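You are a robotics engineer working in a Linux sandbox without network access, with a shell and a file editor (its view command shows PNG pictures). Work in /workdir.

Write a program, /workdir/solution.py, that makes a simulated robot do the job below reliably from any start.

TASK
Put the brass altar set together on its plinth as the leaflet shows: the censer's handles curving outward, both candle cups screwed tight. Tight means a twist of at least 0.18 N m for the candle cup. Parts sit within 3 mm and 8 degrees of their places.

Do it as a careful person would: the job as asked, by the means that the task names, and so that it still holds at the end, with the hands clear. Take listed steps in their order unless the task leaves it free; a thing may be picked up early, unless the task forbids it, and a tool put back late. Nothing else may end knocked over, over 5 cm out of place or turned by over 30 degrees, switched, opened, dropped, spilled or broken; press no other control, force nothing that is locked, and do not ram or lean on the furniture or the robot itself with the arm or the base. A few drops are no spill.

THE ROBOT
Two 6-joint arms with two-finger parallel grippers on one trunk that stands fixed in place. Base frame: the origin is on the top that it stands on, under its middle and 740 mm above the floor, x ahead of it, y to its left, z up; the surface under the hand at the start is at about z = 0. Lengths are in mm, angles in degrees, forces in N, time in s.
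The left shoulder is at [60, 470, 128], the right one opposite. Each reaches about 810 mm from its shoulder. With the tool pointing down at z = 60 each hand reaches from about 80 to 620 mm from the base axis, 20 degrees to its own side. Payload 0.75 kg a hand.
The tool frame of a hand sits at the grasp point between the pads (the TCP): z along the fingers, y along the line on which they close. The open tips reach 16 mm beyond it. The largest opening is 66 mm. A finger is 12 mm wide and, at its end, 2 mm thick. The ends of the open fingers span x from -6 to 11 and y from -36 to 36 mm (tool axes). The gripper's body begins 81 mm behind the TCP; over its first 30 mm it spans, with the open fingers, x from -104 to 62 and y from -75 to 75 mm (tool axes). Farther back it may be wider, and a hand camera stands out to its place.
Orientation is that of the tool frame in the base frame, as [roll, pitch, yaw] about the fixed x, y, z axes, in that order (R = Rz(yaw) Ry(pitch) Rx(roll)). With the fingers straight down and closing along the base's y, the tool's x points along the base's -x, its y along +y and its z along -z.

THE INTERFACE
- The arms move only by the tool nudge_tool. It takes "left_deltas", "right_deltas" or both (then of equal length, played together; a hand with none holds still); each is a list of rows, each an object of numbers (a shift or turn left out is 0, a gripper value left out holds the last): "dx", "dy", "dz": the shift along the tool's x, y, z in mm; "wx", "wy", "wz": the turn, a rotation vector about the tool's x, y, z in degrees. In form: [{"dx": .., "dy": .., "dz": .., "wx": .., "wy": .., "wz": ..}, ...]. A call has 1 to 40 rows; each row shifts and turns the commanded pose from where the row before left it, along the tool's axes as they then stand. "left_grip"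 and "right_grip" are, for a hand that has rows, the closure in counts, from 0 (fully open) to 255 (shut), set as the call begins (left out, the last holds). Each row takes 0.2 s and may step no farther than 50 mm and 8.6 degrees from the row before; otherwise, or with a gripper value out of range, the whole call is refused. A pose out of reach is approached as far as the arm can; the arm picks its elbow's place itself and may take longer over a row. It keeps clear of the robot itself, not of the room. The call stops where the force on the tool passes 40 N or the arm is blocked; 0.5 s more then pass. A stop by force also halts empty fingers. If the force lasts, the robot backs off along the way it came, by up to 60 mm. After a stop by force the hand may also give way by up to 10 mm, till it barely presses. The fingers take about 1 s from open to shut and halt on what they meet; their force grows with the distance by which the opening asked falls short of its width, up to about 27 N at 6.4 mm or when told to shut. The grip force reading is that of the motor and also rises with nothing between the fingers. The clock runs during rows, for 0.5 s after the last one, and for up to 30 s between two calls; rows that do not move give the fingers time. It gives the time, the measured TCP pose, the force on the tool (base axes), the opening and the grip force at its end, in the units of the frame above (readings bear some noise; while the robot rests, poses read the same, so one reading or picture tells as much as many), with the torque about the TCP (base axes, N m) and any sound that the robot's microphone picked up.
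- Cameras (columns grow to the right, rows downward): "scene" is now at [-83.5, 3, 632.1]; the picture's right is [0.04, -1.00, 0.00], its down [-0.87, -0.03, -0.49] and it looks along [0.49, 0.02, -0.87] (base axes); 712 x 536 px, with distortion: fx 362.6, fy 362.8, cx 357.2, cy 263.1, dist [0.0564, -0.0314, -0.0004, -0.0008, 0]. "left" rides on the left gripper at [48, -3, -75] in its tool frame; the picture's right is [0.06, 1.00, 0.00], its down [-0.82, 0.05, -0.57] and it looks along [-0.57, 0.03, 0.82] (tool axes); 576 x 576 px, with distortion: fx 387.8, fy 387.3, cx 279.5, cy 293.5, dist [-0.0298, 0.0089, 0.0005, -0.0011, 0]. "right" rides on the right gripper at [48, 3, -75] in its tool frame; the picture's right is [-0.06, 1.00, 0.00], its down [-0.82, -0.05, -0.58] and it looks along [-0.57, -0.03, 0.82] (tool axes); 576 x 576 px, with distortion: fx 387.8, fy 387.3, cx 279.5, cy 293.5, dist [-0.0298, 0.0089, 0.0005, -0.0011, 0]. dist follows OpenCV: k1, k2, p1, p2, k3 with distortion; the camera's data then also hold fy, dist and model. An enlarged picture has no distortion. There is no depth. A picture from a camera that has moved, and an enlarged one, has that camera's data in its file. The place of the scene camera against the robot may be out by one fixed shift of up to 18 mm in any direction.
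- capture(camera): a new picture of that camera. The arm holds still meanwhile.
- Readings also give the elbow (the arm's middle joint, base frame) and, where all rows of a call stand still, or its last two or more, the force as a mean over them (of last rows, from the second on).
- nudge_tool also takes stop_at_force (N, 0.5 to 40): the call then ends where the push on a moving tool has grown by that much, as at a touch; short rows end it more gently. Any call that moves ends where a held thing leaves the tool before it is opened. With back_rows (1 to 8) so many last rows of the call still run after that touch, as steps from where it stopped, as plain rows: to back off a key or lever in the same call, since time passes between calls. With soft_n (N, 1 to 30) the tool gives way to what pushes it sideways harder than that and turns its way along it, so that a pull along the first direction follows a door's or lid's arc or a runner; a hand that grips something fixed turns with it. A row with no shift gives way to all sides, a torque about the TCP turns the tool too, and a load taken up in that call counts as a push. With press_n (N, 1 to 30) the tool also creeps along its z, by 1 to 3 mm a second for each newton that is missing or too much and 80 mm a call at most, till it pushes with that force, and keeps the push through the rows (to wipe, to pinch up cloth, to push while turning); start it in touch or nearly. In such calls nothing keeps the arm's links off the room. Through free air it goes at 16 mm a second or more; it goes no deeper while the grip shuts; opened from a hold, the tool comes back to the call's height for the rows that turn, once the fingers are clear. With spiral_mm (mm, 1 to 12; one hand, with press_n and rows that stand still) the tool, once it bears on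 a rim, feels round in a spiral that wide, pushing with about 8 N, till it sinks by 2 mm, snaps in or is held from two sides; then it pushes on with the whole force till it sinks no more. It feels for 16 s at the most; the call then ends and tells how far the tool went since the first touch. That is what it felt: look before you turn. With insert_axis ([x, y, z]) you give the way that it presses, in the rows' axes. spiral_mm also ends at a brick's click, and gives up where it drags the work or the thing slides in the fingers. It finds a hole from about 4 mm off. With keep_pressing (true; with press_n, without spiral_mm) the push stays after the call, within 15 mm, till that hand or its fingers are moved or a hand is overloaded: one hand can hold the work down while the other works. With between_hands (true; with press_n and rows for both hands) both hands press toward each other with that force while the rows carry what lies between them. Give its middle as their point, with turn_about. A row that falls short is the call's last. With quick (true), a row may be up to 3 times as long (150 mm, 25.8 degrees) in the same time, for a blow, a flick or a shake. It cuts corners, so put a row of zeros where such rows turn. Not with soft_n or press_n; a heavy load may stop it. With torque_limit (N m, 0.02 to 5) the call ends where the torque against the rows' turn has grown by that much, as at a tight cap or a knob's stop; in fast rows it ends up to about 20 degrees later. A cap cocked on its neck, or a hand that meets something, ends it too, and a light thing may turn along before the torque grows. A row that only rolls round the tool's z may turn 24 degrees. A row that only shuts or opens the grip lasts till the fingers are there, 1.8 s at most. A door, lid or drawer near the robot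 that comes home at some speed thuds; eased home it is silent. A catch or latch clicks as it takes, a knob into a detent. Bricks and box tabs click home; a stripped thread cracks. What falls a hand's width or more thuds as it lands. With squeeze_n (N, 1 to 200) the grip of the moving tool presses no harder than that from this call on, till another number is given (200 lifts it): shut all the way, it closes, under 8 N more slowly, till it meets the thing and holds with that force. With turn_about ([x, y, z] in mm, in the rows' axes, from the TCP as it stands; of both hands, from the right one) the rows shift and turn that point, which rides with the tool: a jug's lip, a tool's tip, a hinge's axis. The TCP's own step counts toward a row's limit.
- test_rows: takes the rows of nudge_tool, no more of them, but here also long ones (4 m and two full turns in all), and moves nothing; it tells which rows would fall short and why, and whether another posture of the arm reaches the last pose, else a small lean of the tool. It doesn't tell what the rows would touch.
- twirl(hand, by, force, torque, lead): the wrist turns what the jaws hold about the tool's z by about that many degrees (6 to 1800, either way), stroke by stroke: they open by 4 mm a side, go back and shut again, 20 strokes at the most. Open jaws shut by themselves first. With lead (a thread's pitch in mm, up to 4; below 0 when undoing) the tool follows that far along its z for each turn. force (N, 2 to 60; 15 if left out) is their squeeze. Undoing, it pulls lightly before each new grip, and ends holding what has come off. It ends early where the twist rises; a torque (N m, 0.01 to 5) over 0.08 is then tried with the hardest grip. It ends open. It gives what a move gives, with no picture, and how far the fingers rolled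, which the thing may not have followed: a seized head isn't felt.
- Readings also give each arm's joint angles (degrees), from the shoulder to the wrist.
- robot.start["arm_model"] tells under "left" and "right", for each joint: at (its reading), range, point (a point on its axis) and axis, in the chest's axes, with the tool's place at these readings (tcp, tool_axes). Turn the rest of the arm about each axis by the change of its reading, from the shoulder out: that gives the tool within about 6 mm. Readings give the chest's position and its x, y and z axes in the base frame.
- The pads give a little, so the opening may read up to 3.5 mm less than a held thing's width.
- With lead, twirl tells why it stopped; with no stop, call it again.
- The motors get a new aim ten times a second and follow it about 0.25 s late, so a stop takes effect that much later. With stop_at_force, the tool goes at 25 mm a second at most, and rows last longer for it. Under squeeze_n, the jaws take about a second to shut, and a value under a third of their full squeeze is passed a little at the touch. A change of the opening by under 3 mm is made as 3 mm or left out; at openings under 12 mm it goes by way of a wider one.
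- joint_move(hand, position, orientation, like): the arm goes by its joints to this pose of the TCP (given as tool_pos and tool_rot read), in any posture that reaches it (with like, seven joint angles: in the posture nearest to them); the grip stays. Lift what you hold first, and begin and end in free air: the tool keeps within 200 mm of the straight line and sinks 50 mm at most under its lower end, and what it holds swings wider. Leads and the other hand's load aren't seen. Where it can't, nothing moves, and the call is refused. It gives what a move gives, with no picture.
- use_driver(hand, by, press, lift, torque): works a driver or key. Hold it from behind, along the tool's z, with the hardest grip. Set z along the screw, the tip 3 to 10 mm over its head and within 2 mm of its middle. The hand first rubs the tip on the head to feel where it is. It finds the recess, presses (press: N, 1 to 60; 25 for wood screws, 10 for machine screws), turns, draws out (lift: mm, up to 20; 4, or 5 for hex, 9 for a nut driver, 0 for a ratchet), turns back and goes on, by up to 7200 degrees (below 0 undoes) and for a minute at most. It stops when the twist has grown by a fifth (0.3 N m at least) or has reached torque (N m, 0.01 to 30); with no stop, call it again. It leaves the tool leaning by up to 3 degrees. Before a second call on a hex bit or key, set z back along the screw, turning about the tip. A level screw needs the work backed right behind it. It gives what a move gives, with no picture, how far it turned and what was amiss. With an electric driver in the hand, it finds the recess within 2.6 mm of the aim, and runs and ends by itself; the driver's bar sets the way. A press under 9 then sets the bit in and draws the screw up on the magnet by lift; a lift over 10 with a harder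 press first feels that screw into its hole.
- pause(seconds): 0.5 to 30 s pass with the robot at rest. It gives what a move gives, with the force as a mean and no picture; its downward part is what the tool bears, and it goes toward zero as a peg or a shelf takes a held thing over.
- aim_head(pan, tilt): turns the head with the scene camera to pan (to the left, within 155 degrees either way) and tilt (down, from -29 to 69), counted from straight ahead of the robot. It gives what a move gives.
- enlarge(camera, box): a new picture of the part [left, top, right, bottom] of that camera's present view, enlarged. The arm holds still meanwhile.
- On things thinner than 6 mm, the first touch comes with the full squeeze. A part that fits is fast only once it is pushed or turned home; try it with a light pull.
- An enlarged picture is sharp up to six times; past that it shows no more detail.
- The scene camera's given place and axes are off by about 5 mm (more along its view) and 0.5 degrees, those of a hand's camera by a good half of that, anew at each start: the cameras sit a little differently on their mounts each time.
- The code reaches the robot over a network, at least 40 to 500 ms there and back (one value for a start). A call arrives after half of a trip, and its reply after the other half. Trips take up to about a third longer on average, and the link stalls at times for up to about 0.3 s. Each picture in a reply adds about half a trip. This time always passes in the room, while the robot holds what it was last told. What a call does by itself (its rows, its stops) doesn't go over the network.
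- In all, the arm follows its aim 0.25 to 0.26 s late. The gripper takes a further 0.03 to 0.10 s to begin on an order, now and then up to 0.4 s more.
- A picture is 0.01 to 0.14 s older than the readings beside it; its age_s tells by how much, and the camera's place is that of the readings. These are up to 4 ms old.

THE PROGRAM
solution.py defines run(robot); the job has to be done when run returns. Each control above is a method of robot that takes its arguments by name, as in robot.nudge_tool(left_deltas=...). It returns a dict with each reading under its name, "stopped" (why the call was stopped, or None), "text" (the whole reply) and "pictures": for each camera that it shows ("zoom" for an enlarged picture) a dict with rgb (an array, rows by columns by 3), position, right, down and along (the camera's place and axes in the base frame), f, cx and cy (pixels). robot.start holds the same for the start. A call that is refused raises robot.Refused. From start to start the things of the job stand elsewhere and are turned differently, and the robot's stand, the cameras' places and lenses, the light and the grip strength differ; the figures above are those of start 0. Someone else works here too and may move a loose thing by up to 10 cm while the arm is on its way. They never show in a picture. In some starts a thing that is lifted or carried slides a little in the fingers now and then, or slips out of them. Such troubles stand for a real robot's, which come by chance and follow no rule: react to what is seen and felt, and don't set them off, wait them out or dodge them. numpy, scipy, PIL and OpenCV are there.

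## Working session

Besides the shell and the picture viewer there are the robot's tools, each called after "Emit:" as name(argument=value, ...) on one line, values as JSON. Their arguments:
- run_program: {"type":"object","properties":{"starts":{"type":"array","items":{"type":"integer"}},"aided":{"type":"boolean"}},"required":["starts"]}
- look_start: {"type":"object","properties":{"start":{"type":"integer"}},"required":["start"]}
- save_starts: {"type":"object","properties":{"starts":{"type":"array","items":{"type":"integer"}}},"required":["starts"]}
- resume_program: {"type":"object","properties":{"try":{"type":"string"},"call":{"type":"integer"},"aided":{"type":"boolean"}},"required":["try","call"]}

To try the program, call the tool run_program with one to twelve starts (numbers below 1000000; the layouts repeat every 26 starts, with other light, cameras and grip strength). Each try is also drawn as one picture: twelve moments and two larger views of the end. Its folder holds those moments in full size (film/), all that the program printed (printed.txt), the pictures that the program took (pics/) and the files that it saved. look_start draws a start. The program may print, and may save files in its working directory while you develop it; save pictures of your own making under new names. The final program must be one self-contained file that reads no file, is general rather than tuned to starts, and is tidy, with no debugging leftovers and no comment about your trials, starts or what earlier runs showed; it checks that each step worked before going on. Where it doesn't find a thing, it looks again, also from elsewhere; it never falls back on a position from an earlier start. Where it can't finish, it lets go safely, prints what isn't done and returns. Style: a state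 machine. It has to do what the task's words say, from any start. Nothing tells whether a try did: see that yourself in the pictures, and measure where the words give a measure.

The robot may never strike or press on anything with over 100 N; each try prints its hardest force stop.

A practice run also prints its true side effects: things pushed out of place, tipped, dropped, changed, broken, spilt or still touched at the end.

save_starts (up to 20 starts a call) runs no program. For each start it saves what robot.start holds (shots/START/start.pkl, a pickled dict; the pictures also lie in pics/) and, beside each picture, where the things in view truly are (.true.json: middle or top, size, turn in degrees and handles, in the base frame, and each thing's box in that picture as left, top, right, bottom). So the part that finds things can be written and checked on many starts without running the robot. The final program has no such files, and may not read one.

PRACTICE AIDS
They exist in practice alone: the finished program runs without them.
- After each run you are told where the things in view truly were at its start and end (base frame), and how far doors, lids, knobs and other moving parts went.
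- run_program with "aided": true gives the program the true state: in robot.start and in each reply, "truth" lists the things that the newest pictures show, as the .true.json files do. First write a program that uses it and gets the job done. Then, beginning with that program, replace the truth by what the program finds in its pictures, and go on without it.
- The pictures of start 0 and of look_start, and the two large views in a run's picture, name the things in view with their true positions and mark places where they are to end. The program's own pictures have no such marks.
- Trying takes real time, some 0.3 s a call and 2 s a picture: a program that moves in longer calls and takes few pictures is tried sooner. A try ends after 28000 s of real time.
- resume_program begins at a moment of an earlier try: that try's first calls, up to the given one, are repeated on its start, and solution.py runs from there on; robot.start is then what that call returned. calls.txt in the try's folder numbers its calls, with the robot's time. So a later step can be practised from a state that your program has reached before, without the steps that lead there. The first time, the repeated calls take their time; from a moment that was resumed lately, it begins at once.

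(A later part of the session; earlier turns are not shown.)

```bash
cd /workdir && cat src/c_vision.py
```

```text
from b_shapes import *


# ---------------------------------------------------------------- frames and how well they are known

class Frame:
    """A pose relative to a parent frame."""

    size = 6

    def __init__(self, T, parent=None):
        self.T, self.parent = T, parent

    def move(self, step):
        self.T = self.T @ from_twist(step)

    def levers(self):
        """The twists of the frame that a unit step in each of its unknowns brings about."""
        return np.eye(6)

    def chain(self):
        return [self] + (self.parent.chain() if self.parent else [])

    @property
    def world(self):
        return self.parent.world @ self.T if self.parent else self.T


class Body(Frame):
    """A frame with a shape."""

    def __init__(self, mesh, T, parent=None):
        super().__init__(T, parent)
        self.mesh = mesh

    @property
    def middle(self):
        return apply(self.world, self.mesh.middle)


class Belief:
    """The joint uncertainty of all frames that pictures can correct."""

    def __init__(self):
        self.slots, self.covariance = {}, np.zeros((0, 0))

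    def reset(self, frame, sigma, axes=None):
        """Starts the frame's uncertainty anew."""
        if frame not in self.slots:
            self.slots[frame] = np.arange(frame.size) + len(self.covariance)
            self.covariance = np.pad(self.covariance, (0, frame.size))
        slot = self.slots[frame]
        self.covariance[slot, :] = self.covariance[:, slot] = 0
        self.loosen(frame, sigma, axes)

    def loosen(self, frame, sigma, axes=None):
        """Adds uncertainty: mm along and degrees about the axes of a pose in the world, or the frame's own."""
        spread = np.diag(np.asarray(sigma, float))
        if axes is not None:
            T = inverse(frame.world) @ axes
            R, swept = T[:3, :3], np.radians(np.cross(T[:3, 3], T[:3, :3].T)).T
            spread = np.block([[R, swept], [np.zeros((3, 3)), R]]) @ spread
        self.covariance[np.ix_(self.slots[frame], self.slots[frame])] += spread @ spread.T

    def fade(self, frame, keep, sigma):
        """Keeps only a share of what is known of a frame that wanders about its parent."""
        frame.T = from_twist(to_twist(frame.T) * keep)
        self.covariance[self.slots[frame], :] *= keep
        self.covariance[:, self.slots[frame]] *= keep
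        self.loosen(frame, np.sqrt(1 - keep ** 2) * np.asarray(sigma))

    def forget(self, frame):
        kept = np.setdiff1d(np.arange(len(self.covariance)), self.slots.pop(frame))
        self.covariance = self.covariance[np.ix_(kept, kept)]
        self.slots = {other: np.searchsorted(kept, slot) for other, slot in self.slots.items()}

    def move(self, step):
        for frame, slot in self.slots.items():
            frame.move(step[slot])

    def save(self):
        return dict(self.slots), self.covariance.copy(), [dict(vars(frame)) for frame in self.slots]

    def restore(self, saved):
        self.slots, self.covariance = dict(saved[0]), saved[1].copy()
        for frame, state in zip(self.slots, saved[2]):
            vars(frame).update(state)

    def levers(self, body, camera, points, slopes):
        """How the unknowns move points of a body, relative to a camera, along the given directions."""
        J = np.zeros((len(points), len(self.covariance)))
        carrying, viewing = body.chain(), camera.chain()
        for frame in set(carrying) ^ set(viewing):
            if frame in self.slots:
                T = frame.world
                turning = np.radians(np.cross(points - T[:3, 3], slopes))
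                J[:, self.slots[frame]] = np.c_[slopes @ T[:3, :3], turning @ T[:3, :3]] @ frame.levers()
                J[:, self.slots[frame]] *= 1 if frame in carrying else -1
        return J

    def doubt(self, body, other):
        """How far a body may be from where it is taken to be, relative to another frame."""
        J = self.levers(body, other, np.tile(body.middle, (3, 1)), np.eye(3))
        return np.sqrt(np.linalg.eigvalsh(J @ self.covariance @ J.T)[-1])


# ---------------------------------------------------------------- pictures

TABLE = np.array([(-130, -680), (790, 680)])


def on_table(points, border=0):
    """Which points lie over the part of the table on which things can be."""
    return np.all((points[..., :2] > TABLE[0] + border) & (points[..., :2] < TABLE[1] - border), axis=-1)


def camera_pose(picture):
    axes = np.array([picture["right"], picture["down"], picture["along"]], float).T
    return pose(orthonormal(axes), picture["position"])


def lens_matrix(picture):
    return np.array([[picture["f"], 0, picture["cx"]], [0, picture.get("fy", picture["f"]), picture["cy"]], [0, 0, 1.0]])


class View:
    """An undistorted picture, the camera that took it and the frame from which it was taken."""

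    def __init__(self, picture, camera):
        K = lens_matrix(picture)
        self.camera = self.frame = camera
        self.focal, self.centre = K.diagonal()[:2], K[:2, 2]
        rgb = np.ascontiguousarray(picture["rgb"], np.uint8)
        self.size = np.array(rgb.shape[1::-1])
        if picture.get("dist") is not None:
            maps = cv2.initUndistortRectifyMap(K, np.asarray(picture["dist"], float), None, K,
                                               rgb.shape[1::-1], cv2.CV_32FC1)
            rgb = cv2.remap(rgb, *maps, cv2.INTER_CUBIC, borderMode=cv2.BORDER_REPLICATE)
        self.rgb = cv2.GaussianBlur(rgb.astype(np.float32), (0, 0), 0.6)

    def pixels(self, points):
        """Pixels of points given in the camera's frame."""
        return points[..., :2] / np.maximum(points[..., 2:], 1.0) * self.focal + self.centre

    def project(self, points):
        return self.pixels(apply(inverse(self.frame.world), points))

    def scale(self, point):
        """Pixels to the millimetre at a point."""
        return self.focal[0] / max(apply(inverse(self.frame.world), point)[2], 1.0)

    def rays(self, pixels):
        flat = (np.asarray(pixels, float) - self.centre) / self.focal
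        return np.concatenate([flat, np.ones(flat.shape[:-1] + (1,))], axis=-1)

    def on_level(self, pixels, z):
        """Where the lines of sight through the pixels reach the height z."""
        T = self.frame.world
        d = self.rays(pixels) @ T[:3, :3].T
        return T[:3, 3] + d * (z - T[2, 3]) / np.minimum(d[..., 2:], -1e-3)

    def holds(self, pixels, border=0):
        return np.all((pixels >= border) & (pixels <= self.size - 1 - border), axis=-1)

    def shows(self, body):
        """Whether a fair part of a body, or a large patch of it, lies in the picture."""
        points = apply(inverse(self.frame.world) @ body.world, body.mesh.sparse)
        share = np.mean(self.holds(self.pixels(points)) & (points[:, 2] > 20))
        return share > min(0.5, (25 / body.mesh.radius) ** 2)

    def sample(self, pixels):
        return cv2.remap(self.rgb, pixels.astype(np.float32), None, cv2.INTER_LINEAR, borderMode=cv2.BORDER_REPLICATE)

    @cached_property
    def tones(self):
        """For each material a map from -1 to 1 of how much a pixel looks like it."""
        logs = np.log(np.maximum(self.rgb, 0) + 12)
        red, yellow = logs[..., 0] - logs[..., 1], logs[..., 1] - logs[..., 2]
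        columns, rows = np.mgrid[4:self.size[0]:8, 4:self.size[1]:8].reshape(2, -1)
        table = on_table(self.on_level(np.c_[columns, rows], 0)) & (red + yellow < -0.2)[rows, columns]
        if table.sum() > 100:
            red = red - np.median(red[rows, columns][table]) - 0.21
            yellow = yellow - np.median(yellow[rows, columns][table]) - 0.17
        brass = (yellow - 0.6 * red - 0.27) / 0.12
        glare = np.minimum((self.rgb[..., :2].min(2) - 225) / 30, np.maximum(self.rgb @ (0, 1, -1) - 30, 10) / 25)
        maps = {"brass": np.maximum(brass, glare.astype(np.float32)),
                "red wood": np.minimum(red - 0.17, red - yellow - 0.12) / 0.1,
                "light wood": np.minimum(np.minimum(red - 0.08, yellow - 0.12), 0.15 - np.abs(yellow - red - 0.03)) / 0.06,
                "grey": (0.22 - np.abs(red + yellow - 0.11)) / 0.1,
                "paper": np.minimum((0.3 - np.abs(red + yellow - 0.11)) / 0.1, logs.mean(2) * 3 - 12.5)}
        return {material: np.clip(tone, -1, 1) for material, tone in maps.items()}

    def cast(self, bodies, pixels):
        """For each pixel the index of the nearest body (-1 for none) and its depth."""
        rays = self.rays(pixels).astype(np.float32)
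        nearness, index = np.full(len(rays), 1e-6, np.float32), np.full(len(rays), -1)
        to_camera = inverse(self.frame.world)
        for k, body in enumerate(bodies):
            vertices = apply(to_camera @ body.world, body.mesh.vertices)
            if vertices[:, 2].max() < 1:
                continue
            outline = self.pixels(vertices)
            near = np.flatnonzero(np.all((pixels >= outline.min(0)) & (pixels <= outline.max(0)), axis=1))
            if not len(near):
                continue
            a, b, c = vertices[body.mesh.faces.T]
            planes = np.array([np.cross(b, c), np.cross(c, a), np.cross(a, b)])
            volume = np.sum(planes[0] * a, axis=1)
            front = volume < -1e-3
            if not front.any():
                continue
            planes = (planes[:, front] / volume[front, None]).astype(np.float32)
            u, v, w = planes @ rays[near].T
            found = ((u + v + w) * (np.minimum(np.minimum(u, v), w) >= 0)).max(0)
            nearer = found > nearness[near]
            nearness[near[nearer]], index[near[nearer]] = found[nearer], k
        return index, 1 / nearness

    def paint(self, canvas, mesh, T, value, zoom=1.0, corner=(0, 0)):
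        """Fills the silhouette of a mesh on a canvas that shows the picture, zoomed, from a corner on."""
        T = inverse(self.frame.world) @ T
        vertices = apply(T, mesh.vertices)
        front = np.sum((mesh.normals @ T[:3, :3].T) * vertices[mesh.faces[:, 0]], axis=1) < 0
        faces = mesh.faces[front & (vertices[mesh.faces, 2].min(1) > 10)]
        pixels = (self.pixels(vertices) + 0.5) * zoom - 0.5 - corner
        for triangle in np.round(np.clip(pixels, -3e4, 3e4) * 8).astype(np.int32)[faces]:
            cv2.fillConvexPoly(canvas, triangle, value, cv2.LINE_8, 3)

    def hiding(self, body, bodies):
        """The bodies that may cover the given one or be taken for it."""
        eye = self.frame.world[:3, 3]
        distance = np.linalg.norm(body.middle - eye)
        return [other for other in bodies if other is not body and (
            other.mesh.material == body.mesh.material
            or other.mesh.material in ("black", "brass") and np.linalg.norm(other.middle - eye) < distance + 20)]


class Camera(Frame):
    """The frame of one of the robot's cameras, and its pictures."""

    def __init__(self, robot, name, T, parent):
        super().__init__(T, parent)
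        self.robot, self.name = robot, name
        lens = robot.start["pictures"][name]
        self.matrix, self.distortion = lens_matrix(lens), np.asarray(lens.get("dist", np.zeros(5)), float)
        self.resolution = np.array(lens["rgb"].shape[1::-1])

    def view(self):
        return View(self.robot.capture(camera=self.name)["pictures"][self.name], self)

    def closeup(self, point, radius):
        """An enlarged view of what lies within a radius of a point."""
        seen = np.maximum(apply(inverse(self.world), point), (-np.inf, -np.inf, 1.0))
        flat = np.clip(seen / seen[2], -1.2, 1.2)
        middle = cv2.projectPoints(flat[None], np.zeros(3), np.zeros(3), self.matrix, self.distortion)[0].ravel()
        half = np.clip(radius * self.matrix[0, 0] * np.linalg.norm(flat) / seen[2], 48, self.resolution.min() / 2 - 1)
        middle = np.clip(middle, half, self.resolution - half)
        box = [int(v) for v in np.r_[middle - half, middle + half]]
        return View(self.robot.enlarge(camera=self.name, box=box)["pictures"]["zoom"], self)


class Evidence:
    """A view's tone of one material, zoomed, and without an opinion where certain bodies are."""

    def __init__(self, view, material, hiding, zoom):
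        self.view, self.zoom = view, zoom
        self.tone = cv2.resize(view.tones[material], None, fx=zoom, fy=zoom, interpolation=cv2.INTER_AREA)
        hidden = np.zeros(self.tone.shape, np.uint8)
        for body in hiding:
            view.paint(hidden, body.mesh, body.world, 1, zoom)
        self.tone[cv2.dilate(hidden, np.ones((3, 3))) > 0] = 0

    def blobs(self, least):
        """The pixels, in the view, of each patch on the table that is larger than so many square millimetres."""
        count, labels = cv2.connectedComponents((self.tone > 0.45).astype(np.uint8))
        blobs = []
        for label in np.flatnonzero(np.bincount(labels.ravel())[1:] > 5) + 1:
            pixels = (np.argwhere(labels == label)[:, ::-1] + 0.5) / self.zoom - 0.5
            point = self.view.on_level(pixels.mean(0), 20)
            if on_table(point) and len(pixels) > least * (self.view.scale(point) * self.zoom) ** 2:
                blobs.append(pixels)
        return sorted(blobs, key=len, reverse=True)

    def match(self, mesh, T, window):
        """Slides a silhouette about by up to so many pixels: its best score, 2 at most, and its offset there."""
        window = int(window * self.zoom) + 1
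        pixels = self.view.project(apply(T, mesh.vertices)) * self.zoom
        low, high = (np.clip(p, -window, np.array(self.tone.shape[::-1]) + window).astype(int)
                     for p in (pixels.min(0), pixels.max(0)))
        corner, size = low - 5, high - low + 11
        inside = np.zeros(size[::-1], np.uint8)
        self.view.paint(inside, mesh, T, 1, self.zoom, corner)
        if not inside.any():
            return 0.0, np.zeros(2)
        ring = cv2.dilate(inside, np.ones((7, 7))) - inside
        template = (inside / inside.sum() - ring / max(ring.sum(), 1)).astype(np.float32)
        patch = cv2.warpAffine(self.tone, np.c_[np.eye(2), window - corner], tuple(map(int, size + 2 * window)))
        _, score, _, best = cv2.minMaxLoc(cv2.matchTemplate(patch, template, cv2.TM_CCORR))
        return score, (np.array(best) - window) / self.zoom


# ---------------------------------------------------------------- fitting shapes to pictures

# The mix of the logarithms of red, green and blue by which a material stands out from the others.
STANDS_OUT = {"brass": (0, 1, -1), "red wood": (1, -1, 0), "light wood": (1, 0, -1), "paper": (1, 0, -0.5),
              "black": (-0.3, -0.25, -0.25)}
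# Rounded, varnished edges mirror the table, which blurs the outline by so many millimetres.
OUTLINE_BLUR = {"red wood": 0.6, "light wood": 0.4}
# Brass that is seen at a flat angle mirrors the table. Below the first angle it looks dull, below the second like the table.
DULL, GRAZING = np.sin(np.radians([33, 16]))
Marks = namedtuple("Marks", "view body points normals targets weights outline found")


def mirrors_table(body, bodies):
    """Whether a body is of brass and has no other brass under it."""
    return body.mesh.material == "brass" and all(np.hypot(*(other.middle - body.middle)[:2]) > other.mesh.radius + 10
                                                 for other in bodies if other is not body and other.mesh.material == "brass")


def edge_samples(view, body, bodies, spacing=5.0):
    """Visible points on a body's edges, their normals in the picture, and which of them are an outline of its colour."""
    mesh = body.mesh
    T = inverse(view.frame.world) @ body.world
    vertices = apply(T, mesh.vertices)
    facing = -np.sum((mesh.normals @ T[:3, :3].T)[mesh.sides] * unit(vertices[mesh.edges[:, :1]]), axis=2)
    front = facing > 0
    drawn = ((front[:, 0] != front[:, 1]) | (mesh.creased & front.all(1))) & (vertices[mesh.edges, 2].min(1) > 15)
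    mirroring = front & mesh.exposed[mesh.sides] & mesh.creased[:, None] & mirrors_table(body, bodies)
    dull, grazing = (mirroring & (facing < limit) for limit in (DULL, GRAZING))
    fading, faint = (front.all(1) & (dull.sum(1) == 1))[drawn], np.all(grazing | ~front, axis=1)[drawn]
    edges = mesh.edges[drawn]
    ends = view.pixels(vertices[edges])
    lengths = np.linalg.norm(ends[:, 1] - ends[:, 0], axis=1)
    total = np.cumsum(lengths)
    places = np.arange(spacing / 2, lengths.sum(), max(spacing, lengths.sum() / 1200))
    k = np.searchsorted(total, places)
    along = 1 - (total[k] - places) / lengths[k]
    a, b = vertices[edges[k].T]
    points = a + (b - a) * (along * a[:, 2] / (along * a[:, 2] + (1 - along) * b[:, 2]))[:, None]
    normals = unit(ends[k, 1] - ends[k, 0])[:, ::-1] * (1, -1)
    inside = view.holds(view.pixels(points), 5)
    points, normals, k = points[inside], normals[inside], k[inside]
    pixels = view.pixels(points)
    index, depth = view.cast(bodies, np.vstack([pixels, pixels + 1.5 * normals, pixels - 1.5 * normals]))
    index, depth = index.reshape(3, -1), depth.reshape(3, -1)
    alike = np.array([other.mesh.material in (mesh.material, "black") for other in bodies] + [False])[index[1:]]
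    alike &= ~faint[k] & ~(fading[k] & (depth[1:] > depth[:0:-1]))
    mine = index[1:] == bodies.index(body)
    covered = (~mine & (depth[1:] < points[:, 2] - 4)).any(0)
    visible = (depth[0] > points[:, 2] - 0.7) & mine.any(0) & ~covered
    normals = np.where((alike[0] & ~alike[1])[:, None], -normals, normals)
    return apply(inverse(T), points[visible]), normals[visible], (alike[0] != alike[1])[visible]


def agreed_offsets(strength, offsets, normals, reach):
    """The offsets along the normals that come from the one shift which lays most edges on steps."""
    line = np.linspace(-reach, reach, 2 * int(min(2 * reach, 12)) + 1)
    shifts = np.stack(np.meshgrid(line, line), axis=-1).reshape(-1, 2)
    columns = np.clip(np.round((normals @ shifts.T - offsets[0]) * 2), 0, len(offsets) - 1).astype(int)
    scores = np.take_along_axis(strength, columns, axis=1).sum(0)
    return normals @ shifts[np.argmax(scores * (1 - 0.15 * np.sum(shifts ** 2, axis=1) / reach ** 2))]


def find_edges(view, body, samples, reach):
    """Looks along the normals of a body's edges for the matching steps in the picture."""
    points, normals, outline = samples
    if not len(points):
        return None
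    material, scale = body.mesh.material, view.scale(apply(body.world, points.mean(0)))
    pixels = view.project(apply(body.world, points))
    steps = np.arange(-np.ceil(reach) - 4, np.ceil(reach) + 4.1, 0.5)
    line = pixels[:, None] + normals[:, None] * steps[:, None]
    tangent = (normals[:, ::-1] * (1, -1))[:, None]
    colours = sum(view.sample(line + tangent * t) for t in (-1.5, 0, 1.5)) / 3
    logs = np.log(colours + 12)
    ratio = logs @ np.array(STANDS_OUT[material], np.float32)
    drop = (ratio[:, :-6] - ratio[:, 6:]) / 0.22
    change = np.linalg.norm(logs[:, :-4] - logs[:, 4:], axis=2)[:, 1:-1] / 0.22
    strength = np.maximum(np.where(outline[:, None], drop, change), 0)
    offsets = steps[3:-3]
    blur = 0.4 ** 2 + (scale * np.where(outline, OUTLINE_BLUR.get(material, 0.15), 0.15)) ** 2
    trust = np.where(outline, 1.0, 0.4) / blur
    apart = offsets - agreed_offsets(np.sqrt(strength) * np.sqrt(trust[:, None]), offsets, normals, reach)[:, None]
    peak = np.zeros(strength.shape, bool)
    peak[:, 1:-1] = (strength[:, 1:-1] >= strength[:, :-2]) & (strength[:, 1:-1] > strength[:, 2:])
    window = np.where(outline, np.maximum(0.7 * reach, 4 * np.sqrt(blur)), 2.0)[:, None]
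    score = np.tanh(strength / 1.5) * np.exp(-0.5 * (apart / window) ** 2) * peak * (np.abs(apart) <= window)
    best, rows = score.argmax(1), np.arange(len(points))
    found = (score[rows, best] > 0) & (strength[rows, best] > 0.55)

    # The edge lies where the colour changes fastest; a parabola gives the fraction of a pixel.
    patch = colours[rows[:, None], np.clip(best[:, None] + 3 + np.arange(-5, 6), 0, len(steps) - 1)]
    slope = np.einsum("nkc,nc->nk", patch[:, 2:] - patch[:, :-2], unit(patch[:, 8] - patch[:, 2]))
    top = slope[:, 2:-2].argmax(1) + 2
    before, middle, after = (slope[rows, top + d] for d in (-1, 0, 1))
    fraction = np.clip(0.5 * (before - after) / np.minimum(before - 2 * middle + after, -1e-6), -1, 1)
    offset = offsets[best] + 0.5 * (top - 4 + fraction)

    # Neighbouring points share their errors, so the outline and the inner edges count as a limited number of them.
    weights = found * np.tanh(strength[rows, best] / 1.5) * (outline | (reach < 10 and material != "black"))
    weights *= trust / (1 + np.where(outline, weights[outline].sum(), weights[~outline].sum()) / 30)
    return Marks(view, body, points, normals, pixels + normals * offset[:, None], weights, outline, found)


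def misses(marks):
    """How far, in pixels, each edge point lies from the step that was found for it."""
    return np.sum((marks.view.project(apply(marks.body.world, marks.points)) - marks.targets) * marks.normals, axis=1)


class Fit:
    """Corrects a belief until the edges of bodies match the views: each sighting is a view and a body."""

    def __init__(self, belief, sightings, bodies, reach=None):
        self.belief = belief
        self.prior = np.linalg.inv(belief.covariance)
        self.moved = np.zeros(len(self.prior))
        reach = reach or self.align(sightings, bodies)
        for reach in [r for r in (30, 20, 12, 7, 4, 3, 2.5) if r <= reach]:
            marks = (find_edges(view, body, edge_samples(view, body, bodies), reach) for view, body in sightings)
            self.marks = [m for m in marks if m]
            for tolerance in (reach, reach * 0.6, reach * 0.45):
                information = self.adjust(tolerance)

        # A correction that is very large or fits poorly may be a mistake, so later pictures are left free to undo it.
        self.surprise = np.sqrt(self.moved @ self.prior @ self.moved)
        suspicion = max(0.5 - 8 / max(self.surprise, 4) ** 2, min(1, (0.8 - self.agreement()[0]) / 0.2))
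        belief.covariance = np.linalg.inv(information) + suspicion * np.outer(self.moved, self.moved)

    def move(self, step):
        self.belief.move(step)
        self.moved += step

    def levers(self, view, body, points, directions):
        """How many pixels the unknowns move points of a body along directions in the picture."""
        camera, points = view.frame.world, apply(body.world, points)
        seen = apply(inverse(camera), points)
        slopes = directions * view.focal / np.maximum(seen[:, 2:], 20)
        slopes = np.c_[slopes, -np.sum(slopes * seen[:, :2], axis=1) / np.maximum(seen[:, 2], 20)]
        return self.belief.levers(body, view.frame, points, slopes @ camera[:3, :3].T)

    def align(self, sightings, bodies):
        """Slides uncertain bodies onto their colours, and tells how far their edges may still be out."""
        covariance = self.belief.covariance.copy()

        def spread(view, body, point):
            J = self.levers(view, body, np.array([point, point]), np.eye(2))
            return J, J @ covariance @ J.T

        for view, body in sightings:
            J, S = spread(view, body, body.mesh.middle)
            window = 3.5 * np.sqrt(np.linalg.eigvalsh(S)[-1])
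            if window > 10 and body.mesh.material in view.tones:
                size = body.mesh.radius * view.scale(body.middle)
                evidence = Evidence(view, body.mesh.material, view.hiding(body, bodies), min(1.0, 60 / size))
                score, offset = evidence.match(body.mesh, body.world, min(window, 200))
                if score > 0.4:
                    gain = covariance @ J.T @ np.linalg.inv(S + np.eye(2) * (1.5 + 0.02 * size) ** 2)
                    self.move(gain @ offset)
                    covariance -= gain @ J @ covariance
        variances = [np.trace(spread(view, body, corner)[1]) for view, body in sightings
                     for corner in (body.mesh.low, body.mesh.high)]
        return max(7, 3 * np.sqrt(max(variances, default=0)))

    def adjust(self, tolerance):
        """One robust least-squares step."""
        information, pull = self.prior.copy(), self.prior @ self.moved
        for marks in self.marks:
            J = self.levers(marks.view, marks.body, marks.points, marks.normals)
            used = np.flatnonzero(J.any(0))
            J, miss = J[:, used], misses(marks)
            weights = marks.weights / (1 + (miss / tolerance) ** 2) ** 2
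            information[np.ix_(used, used)] += J.T @ (J * weights[:, None])
            pull[used] += J.T @ (miss * weights)
        self.move(-np.linalg.solve(information, pull))
        return information

    def agreement(self, body=None, view=None, outline=True):
        """The share of outline points, or of inner ones, that the pictures bear out, and how many there are."""
        hits = count = 0
        for marks in self.marks:
            if body in (None, marks.body) and view in (None, marks.view):
                blur = OUTLINE_BLUR.get(marks.body.mesh.material, 0.15) * marks.view.scale(marks.body.middle)
                chosen = marks.outline == outline
                hits += np.sum(chosen & marks.found & (np.abs(misses(marks)) < 1 + 2 * blur))
                count += np.sum(chosen)
        return hits / max(count, 1), count
```

```bash
cd /workdir && cat src/e_world.py
```

```text
from d_arm import *


# ---------------------------------------------------------------- what is where

CAMERA_POLE = Body(Mesh("black", skin([lathe([(r, z)], 12)[0] + (x, 0, 0) for r, x, z in (
    (60, 0, 0), (60, 0, 20), (38, -9, 21), (38, -200, 450))]), spacing=15), np.eye(4))
PLINTH_TOP = 26.0
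ON_THE_TABLE = (0.0, 0.0, 0.15, 0.25, 0.25, 0.0)
FALLEN = (0.0, 0.0, 1.5, 7.0, 7.0, 0.0)
PERCHED = (0.0, 0.0, 8.0, 10.0, 10.0, 0.0)
SHOVED_SIGMA = (35.0, 35.0, 0.0, 0.0, 0.0, 6.0)
MISFIT_SIGMA = (1.5, 1.5, 0.0, 0.0, 0.0, 1.0)
UNWATCHED_SIGMA = np.array([2.0, 2.0, 0.0, 0.0, 0.0, 3.0])
NUDGED_SIGMA = (0.4, 0.4, 0.0, 0.0, 0.0, 0.1)
SEATED_SIGMA = (0.4, 0.4, 2.0, 1.5, 1.5, 2.0)
RELEASED_SIGMA = np.array([1.0, 1.0, 2.0, 1.5, 1.5, 2.0])
RATTLE_SIGMA = (0.25, 0.25, 0.1, 0.2, 0.2, 0.4)
PICTURE_SIGMA = (0.1, 0.1, 0.1, 0.04, 0.04, 0.04)
Guess = namedtuple("Guess", "score kind pose")


class Thing(Body):
    """A thing that pictures have shown; quality tells how well it matched them."""

    def __init__(self, kind, T):
        super().__init__(kind.mesh, T)
        self.kind, self.quality = kind, 0.0


def overlap(a, b):
    """Whether two bodies come close as seen from above."""
    if np.linalg.norm((a.middle - b.middle)[:2]) > a.mesh.radius + b.mesh.radius:
        return False
    first, second = (apply(body.world, body.mesh.cloud)[:, :2] for body in (a, b))
    return KDTree(second).query(first[::5])[0].min() < 3


def nearest_copy(kind, wanted, present):
    """The pose that looks like the wanted one and takes the least turn from the present one."""
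    if kind.round:
        return pose(swing(present[:3, 2], wanted[:3, 2]) @ present[:3, :3], wanted[:3, 3])
    copies = wanted @ kind.copies
    return copies[np.argmin(gap(copies, present)[1])]


class World:
    """The arms, the things on the table, and the looking that keeps track of them."""

    def __init__(self, robot):
        self.robot, self.belief = robot, Belief()
        self.arms = [Arm(robot, side, self.belief) for side in ("left", "right")]
        stand = Frame(np.eye(4))
        self.head = Frame(np.eye(4), stand)
        self.eye = Camera(robot, "scene", np.eye(4), self.head)
        self.belief.reset(stand, (8, 8, 8, 0.05, 0.05, 0.05))
        self.belief.reset(self.eye, (4, 4, 6, 0.5, 0.5, 0.5))
        self.things, self.seated = [], {}

    @property
    def bodies(self):
        return self.things + [body for arm in self.arms for body in arm.bodies] + [CAMERA_POLE]

    @property
    def plinth(self):
        return next(iter(self.all_of(PLINTH)), None)

    def all_of(self, kind):
        return [thing for thing in self.things if thing.kind is kind]

    def loose(self, kind=None):
        return [thing for thing in self.things if thing.parent is None and thing.kind in ([kind] if kind else PARTS)]

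    def perched(self, thing):
        """Whether a part may be lying on something else."""
        others = [other for other in self.things if other is not thing and other.kind is not LEAFLET]
        return thing.kind in PARTS and any(overlap(thing, other) for other in others)

    def add(self, kind, T):
        thing = Thing(kind, T)
        steady = any(angle_between(T[2, :3], rest[2, :3]) < 5 for rest in kind.steady)
        sigma = PERCHED if self.perched(thing) else ON_THE_TABLE if steady else FALLEN
        self.things.append(thing)
        self.belief.reset(thing, np.add(sigma, (15, 15, 0, 0, 0, 6)), pose(p=thing.middle))
        return thing

    def forget(self, thing):
        """Drops a thing, and all that it bears, from what is known."""
        for other in [other for other in self.things if thing in other.chain()]:
            self.things.remove(other)
            self.belief.forget(other)
        self.seated = {name: part for name, part in self.seated.items() if part in self.things}

    def attach(self, thing, parent, T, sigma, axes=None):
        """Puts a thing at a pose in the world, from where it moves with the parent."""
        thing.parent, thing.T = parent, inverse(parent.world) @ T if parent else T
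        self.belief.reset(thing, sigma, axes)

    def bearer(self, name):
        return self.seated[PLACES[name].bearer] if PLACES[name].bearer else self.plinth

    def seat(self, name):
        return self.bearer(name).world @ PLACES[name].seat

    def open_places(self, kind):
        """The empty places for a kind of part whose bearers are there."""
        return [name for name, place in PLACES.items() if place.kind is kind and name not in self.seated
                and self.plinth and place.bearer in (None, *self.seated)]

    def offset(self, name, part):
        """The shift and the turn of a part from a seat."""
        return to_twist(inverse(nearest_copy(part.kind, self.seat(name), part.world)) @ part.world)

    def sits(self, name, part):
        """Whether a part is down in a seat, with no corner of its underside left on the rim."""
        T, mesh = from_twist(self.offset(name, part)), part.mesh
        highest = apply(T, mesh.vertices[mesh.vertices[:, 2] < 0.1])[:, 2].max()
        aside = np.hypot(*(apply(T, mesh.middle) - mesh.middle)[:2])
        return -3 - THREAD * (part.kind is CUP) < highest < 3 and aside < 5 and gap(T, np.eye(4))[1] < 10

    def engaged(self, part):
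        """How far a part has to rise to be free of the seat that it may be in."""
        offsets = {name: self.offset(name, part) for name in self.open_places(part.kind)}
        return max([0] + [PLACES[name].depth - offset[2] for name, offset in offsets.items() if np.hypot(*offset[:2]) < 12])

    def take_in(self, name, part):
        """From now on the part is taken to be in the seat, which holds it sideways."""
        T = nearest_copy(part.kind, self.seat(name), part.world) @ shift(z=self.offset(name, part)[2])
        self.attach(part, self.bearer(name), T, SEATED_SIGMA)
        self.seated[name] = part

    # ------------------------------------------------------------ pictures

    def overview(self):
        picture = self.robot.capture(camera="scene")["pictures"]["scene"]
        self.head.T = camera_pose(picture)
        return View(picture, self.eye)

    def look(self, views, watched, reach=None):
        """Corrects the belief from the views; tells which bodies they bear out, and what share of their inner edges."""
        for view in views:
            view.frame = Frame(np.eye(4), view.frame)
            self.belief.reset(view.frame, PICTURE_SIGMA)
        saved, seen = self.belief.save(), {}
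        sightings = [(view, body) for body in watched for view in views if view.shows(body)]
        while sightings:
            fit = Fit(self.belief, sightings, self.bodies, reach)
            outlines = {body: fit.agreement(body) for _, body in sightings}
            shares = {body: share for body, (share, count) in outlines.items() if count >= 10}
            worst = min(shares, key=shares.get, default=None)
            if worst is None or shares[worst] > 0.5:
                inner = {body: fit.agreement(body, outline=False) for body in outlines}
                seen = {body: share if count > 30 else 1.0 for body, (share, count) in inner.items()
                        if body in shares or share > 0.5 and count > 30}
                break
            self.belief.restore(saved)
            sightings = [(view, body) for view, body in sightings if body is not worst]
        for view in views:
            self.belief.forget(view.frame)
        return seen

    def look_closely(self, views, part):
        """Looks at a loose part, and tells what share of its inner edges the views bear out.

        A dish has much the same outline either way up, so both ways are tried, with a leaning to the upright one."""
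        self.belief.loosen(part, UNWATCHED_SIGMA * (2 if part.kind is DISH else 1), pose(p=part.middle))
        if part.kind is DISH:
            saved, merits, rests = self.belief.save(), [], [part.T, part.T @ DISH.fallen[0]]
            for rest in rests:
                part.T = rest
                merits.append(self.look(views, [part]).get(part, 0) + 0.18 * rest[2, 2])
                self.belief.restore(saved)
            part.T = rests[np.argmax(merits)]
        return self.look(views, [part]).get(part, 0)

    def look_at_set(self, views, parts):
        """Looks at the plinth, what is on it and some parts, which are sought more widely if they are not seen."""
        for thing in [self.plinth, *self.seated.values()]:
            self.belief.loosen(thing, RATTLE_SIGMA if thing.parent else NUDGED_SIGMA)
        watched = dict.fromkeys([*parts, self.plinth, *self.seated.values()])
        seen = self.look(views, watched)
        missed = [part for part in parts if part not in seen]
        for part in missed:
            self.belief.loosen(part, RELEASED_SIGMA * 2.5)
        return self.look(views, watched) if missed else seen

    def locate_camera(self, arm):
        """Finds how a hand's camera sits on its mount from where it sees the dark fingers at two openings."""
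        shifts = np.mgrid[-12:13:1.5, -12:13:1.5, -15:16:1.5].reshape(3, -1).T
        views, scores = {}, np.zeros(len(shifts))
        for opening in (20.4, FULL_OPENING):
            arm.grip(opening)
            view = views[arm.opening] = arm.camera.view()
            for finger in arm.fingers[:2]:
                points, normals, outline = edge_samples(view, finger, arm.fingers)
                pixels = view.pixels(apply(inverse(arm.camera.world) @ finger.world, points[outline]) - shifts[:, None])
                inside, outside = (view.sample(pixels + side * normals[outline]).max(2) + 12 for side in (-5, 5))
                scores += np.tanh(np.log(outside / inside) / 0.3).sum(1)
        arm.camera.move(np.r_[shifts[scores.argmax()], 0, 0, 0])
        for opening, view in views.items():
            arm.place_fingers(opening)
            self.look([view], arm.fingers[:2], 7)

    # ------------------------------------------------------------ finding things

    def survey(self, view):
        """Identifies what is new in a view."""
        if not self.all_of(LEAFLET):
            self.find_leaflet(view)
        for kind in (PLINTH, BLOCK):
            for blob in [] if self.all_of(kind) else self.evidence(view, kind.mesh.material).blobs(600)[:2]:
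                if self.identify(view, blob, [kind]):
                    break
        tried = []
        for _ in range(30):
            blobs = [blob for blob in self.evidence(view, "brass").blobs(150)
                     if not any(np.abs(blob.mean(0) - pixel).max() < 2 for pixel in tried)]
            if not blobs or all(len(self.all_of(kind)) >= kind.count for kind in PARTS):
                break
            tried.append(blobs[0].mean(0))
            part = self.identify(view, blobs[0], PARTS)
            for name in self.open_places(part.kind) if part else []:
                if self.sits(name, part):
                    self.take_in(name, part)

    def drop_vanished(self, view):
        """Forgets the things that a view no longer shows where they were, and tells which."""
        things = self.loose() + self.all_of(BLOCK) + list(self.seated.values())
        vanished = [thing for thing in things if self.support(view, thing) < (0.25 if thing.parent else 0.4)]
        for thing in vanished:
            self.forget(thing)
        return vanished

    def follow_plinth(self, view):
        """Makes sure of the plinth's place, in case it has been moved."""
        for sigma in (NUDGED_SIGMA, SHOVED_SIGMA):
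            self.belief.loosen(self.plinth, sigma)
            if self.plinth in self.look([view], [self.plinth, *self.seated.values()]):
                return
        self.forget(self.plinth)

    def evidence(self, view, material, zoom=1.0):
        """What the view shows of a material, apart from the known bodies."""
        hiding = [body for body in self.bodies if body.mesh.material in (material, "black", "brass", "paper")]
        evidence = Evidence(view, material, hiding, min(1.0, zoom))
        if material != "brass":
            evidence.tone[Evidence(view, "brass", [], evidence.zoom).tone > 0.45] = 0
        return evidence

    def support(self, view, thing):
        """How much of a thing's colour the view shows where the thing should be visible."""
        points = apply(thing.world, thing.mesh.sparse)
        pixels = view.project(points)
        pixels = pixels[view.holds(pixels)]
        index = view.cast(self.bodies, pixels)[0]
        columns, rows = np.round(pixels[index == self.bodies.index(thing)]).astype(int).T
        tones = cv2.dilate(view.tones[thing.mesh.material], np.ones((3, 3)))[rows, columns]
        tones = tones[(tones > 0) | (view.tones["grey"][rows, columns] < 0)]
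        return tones.mean() if len(tones) > 0.3 * len(points) else 1.0

    def find_leaflet(self, view):
        """The leaflet stands facing the robot. It is as pale as the wall, so it is found by the edges of its lower part."""
        half, front = LEAFLET.mesh.high[:2]
        lower = np.linspace((-half, front - 3, 5), (half, front - 3, 5), 15)
        side = np.linspace((half, front - 3, 5), (half, front - 28, 44), 6)
        edges = np.vstack([lower, side, side * (-1, 1, 1)])
        inward = np.repeat([(0, -6, 9), (-9, 0, 0), (9, 0, 0)], (15, 6, 6), axis=0)
        x, y, yaw = np.mgrid[440:780:8, -200:340:8, 82:99:4].reshape(3, -1)
        poses, tone = shift(x, y) @ spin("z", yaw), self.evidence(view, "paper").tone
        pixels = (view.project(points @ poses[:, :3, :3].transpose(0, 2, 1) + poses[:, None, :3, 3])
                  for points in (edges + inward, edges - inward))
        inside, outside = (cv2.remap(tone, places.astype(np.float32), None, cv2.INTER_LINEAR) for places in pixels)
        scores = np.mean(inside - outside, axis=1)
        if scores.max() > 0.5:
            view = copy.copy(view)
            view.frame = Frame(view.frame.world)
            Fit(self.belief, [(view, self.add(LEAFLET, poses[scores.argmax()]))], self.bodies, 7)

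    def identify(self, view, blob, kinds):
        """Finds the kind and pose that best explain a patch of colour, and adds that thing."""
        points = view.on_level(blob, 20)
        extent = np.linalg.norm(points - points.mean(0), axis=1).max()
        close = view.camera.closeup(points.mean(0), extent + 50)
        missing = [kind for kind in kinds if kind in PARTS and len(self.all_of(kind)) < kind.count]
        guesses = self.guesses(close, view, blob, {kind: kind.steady for kind in kinds})
        guesses += self.guesses(close, view, blob, {kind: kind.fallen for kind in missing}, 0.03)
        if all(guess.score < 0.75 for guess in guesses):
            guesses += self.guesses(close, view, blob, {kind: kind.tumbled for kind in missing}, 0.08)
        best = max(guesses, key=lambda guess: guess.score, default=None)
        if best is None or best.score < 0.55:
            return None
        thing, _ = self.add_fitted(close, best)
        thing.quality = best.score
        if len(self.all_of(best.kind)) > best.kind.count:
            self.forget(min(self.loose(best.kind), key=lambda part: part.quality))
        return thing if thing in self.things else None

    def guesses(self, close, view, blob, rests, handicap=0.0):
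        """The likeliest few ways in which things can lie to give that silhouette, given some rests for each kind."""
        points = view.on_level(blob, 20)
        scale = close.scale(points.mean(0))
        extent = np.linalg.norm(points - points.mean(0), axis=1).max()
        over_plinth = self.plinth and np.all(np.abs(
            apply(inverse(self.plinth.world), view.on_level(blob.mean(0), PLINTH_TOP + 10))) < PLINTH.mesh.high + 15)
        found = []
        for kind in rests:
            evidence = self.evidence(close, kind.mesh.material, min(1.0, 45 / extent) / scale)
            for T in map(self.seat, self.open_places(kind)):
                found.append(Guess(evidence.match(kind.mesh, T, 3 * scale)[0], kind, T))
            for rest, floor in itertools.product(rests[kind], (0, PLINTH_TOP) if over_plinth else (0,)):
                rest = shift(z=floor) @ rest
                height = apply(rest, kind.mesh.middle)[2]
                x, y, _ = view.on_level(blob.mean(0), height)
                pixel, tried = close.project((x, y, height)), []
                for yaw in range(0, 360 // len(kind.copies) if abs(rest[2, 2]) > 0.99 else 360, 15 if kind.round else 10):
                    T = shift(x, y) @ spin("z", yaw) @ rest
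                    score, offset = evidence.match(kind.mesh, T, (18 + 0.7 * abs(extent - kind.mesh.radius)) * scale)
                    tried.append(Guess(score, kind, pose(p=close.on_level(pixel + offset, height) - (x, y, height)) @ T))
                scores = np.array([guess.score for guess in tried])
                peaks = (scores >= np.roll(scores, 1)) & (scores >= np.roll(scores, -1))
                found += itertools.compress(tried, peaks)
        found.sort(key=lambda guess: -guess.score)
        return [guess._replace(score=self.rate(close, guess) - handicap) for guess in found[:4]
                if guess.score > max(0.5, found[0].score - 0.35)]

    def add_fitted(self, view, guess):
        """Adds a guess, fits it roughly and then finely, and slides it along the line of sight until the table bears it."""
        thing = self.add(guess.kind, guess.pose)
        for reach in (max(7, (3 + 0.06 * thing.mesh.radius) * view.scale(thing.middle)), 7):
            fit = Fit(self.belief, [(view, thing)], self.bodies, reach)
            self.belief.loosen(thing, MISFIT_SIGMA, pose(p=thing.middle))
        lowest, sight = apply(thing.world, thing.mesh.vertices)[:, 2].min(), thing.middle - view.frame.world[:3, 3]
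        if thing.kind in PARTS and (lowest < 0 or not self.perched(thing)):
            thing.T = pose(p=-sight * lowest / sight[2]) @ thing.T
        return thing, fit

    def rate(self, view, guess):
        """How well a guess fits a view, from 0 to 1; the belief stays as it was."""
        saved = self.belief.save()
        evidence = self.evidence(view, guess.kind.mesh.material, 1.5 / view.scale(guess.pose[:3, 3]))
        thing, fit = self.add_fitted(view, guess)
        colour = evidence.match(thing.mesh, thing.world, 0)[0]
        score = 0.3 * fit.agreement()[0] + 0.2 * fit.agreement(outline=False)[0] + 0.25 * colour
        self.things.remove(thing)
        self.belief.restore(saved)
        return score
```

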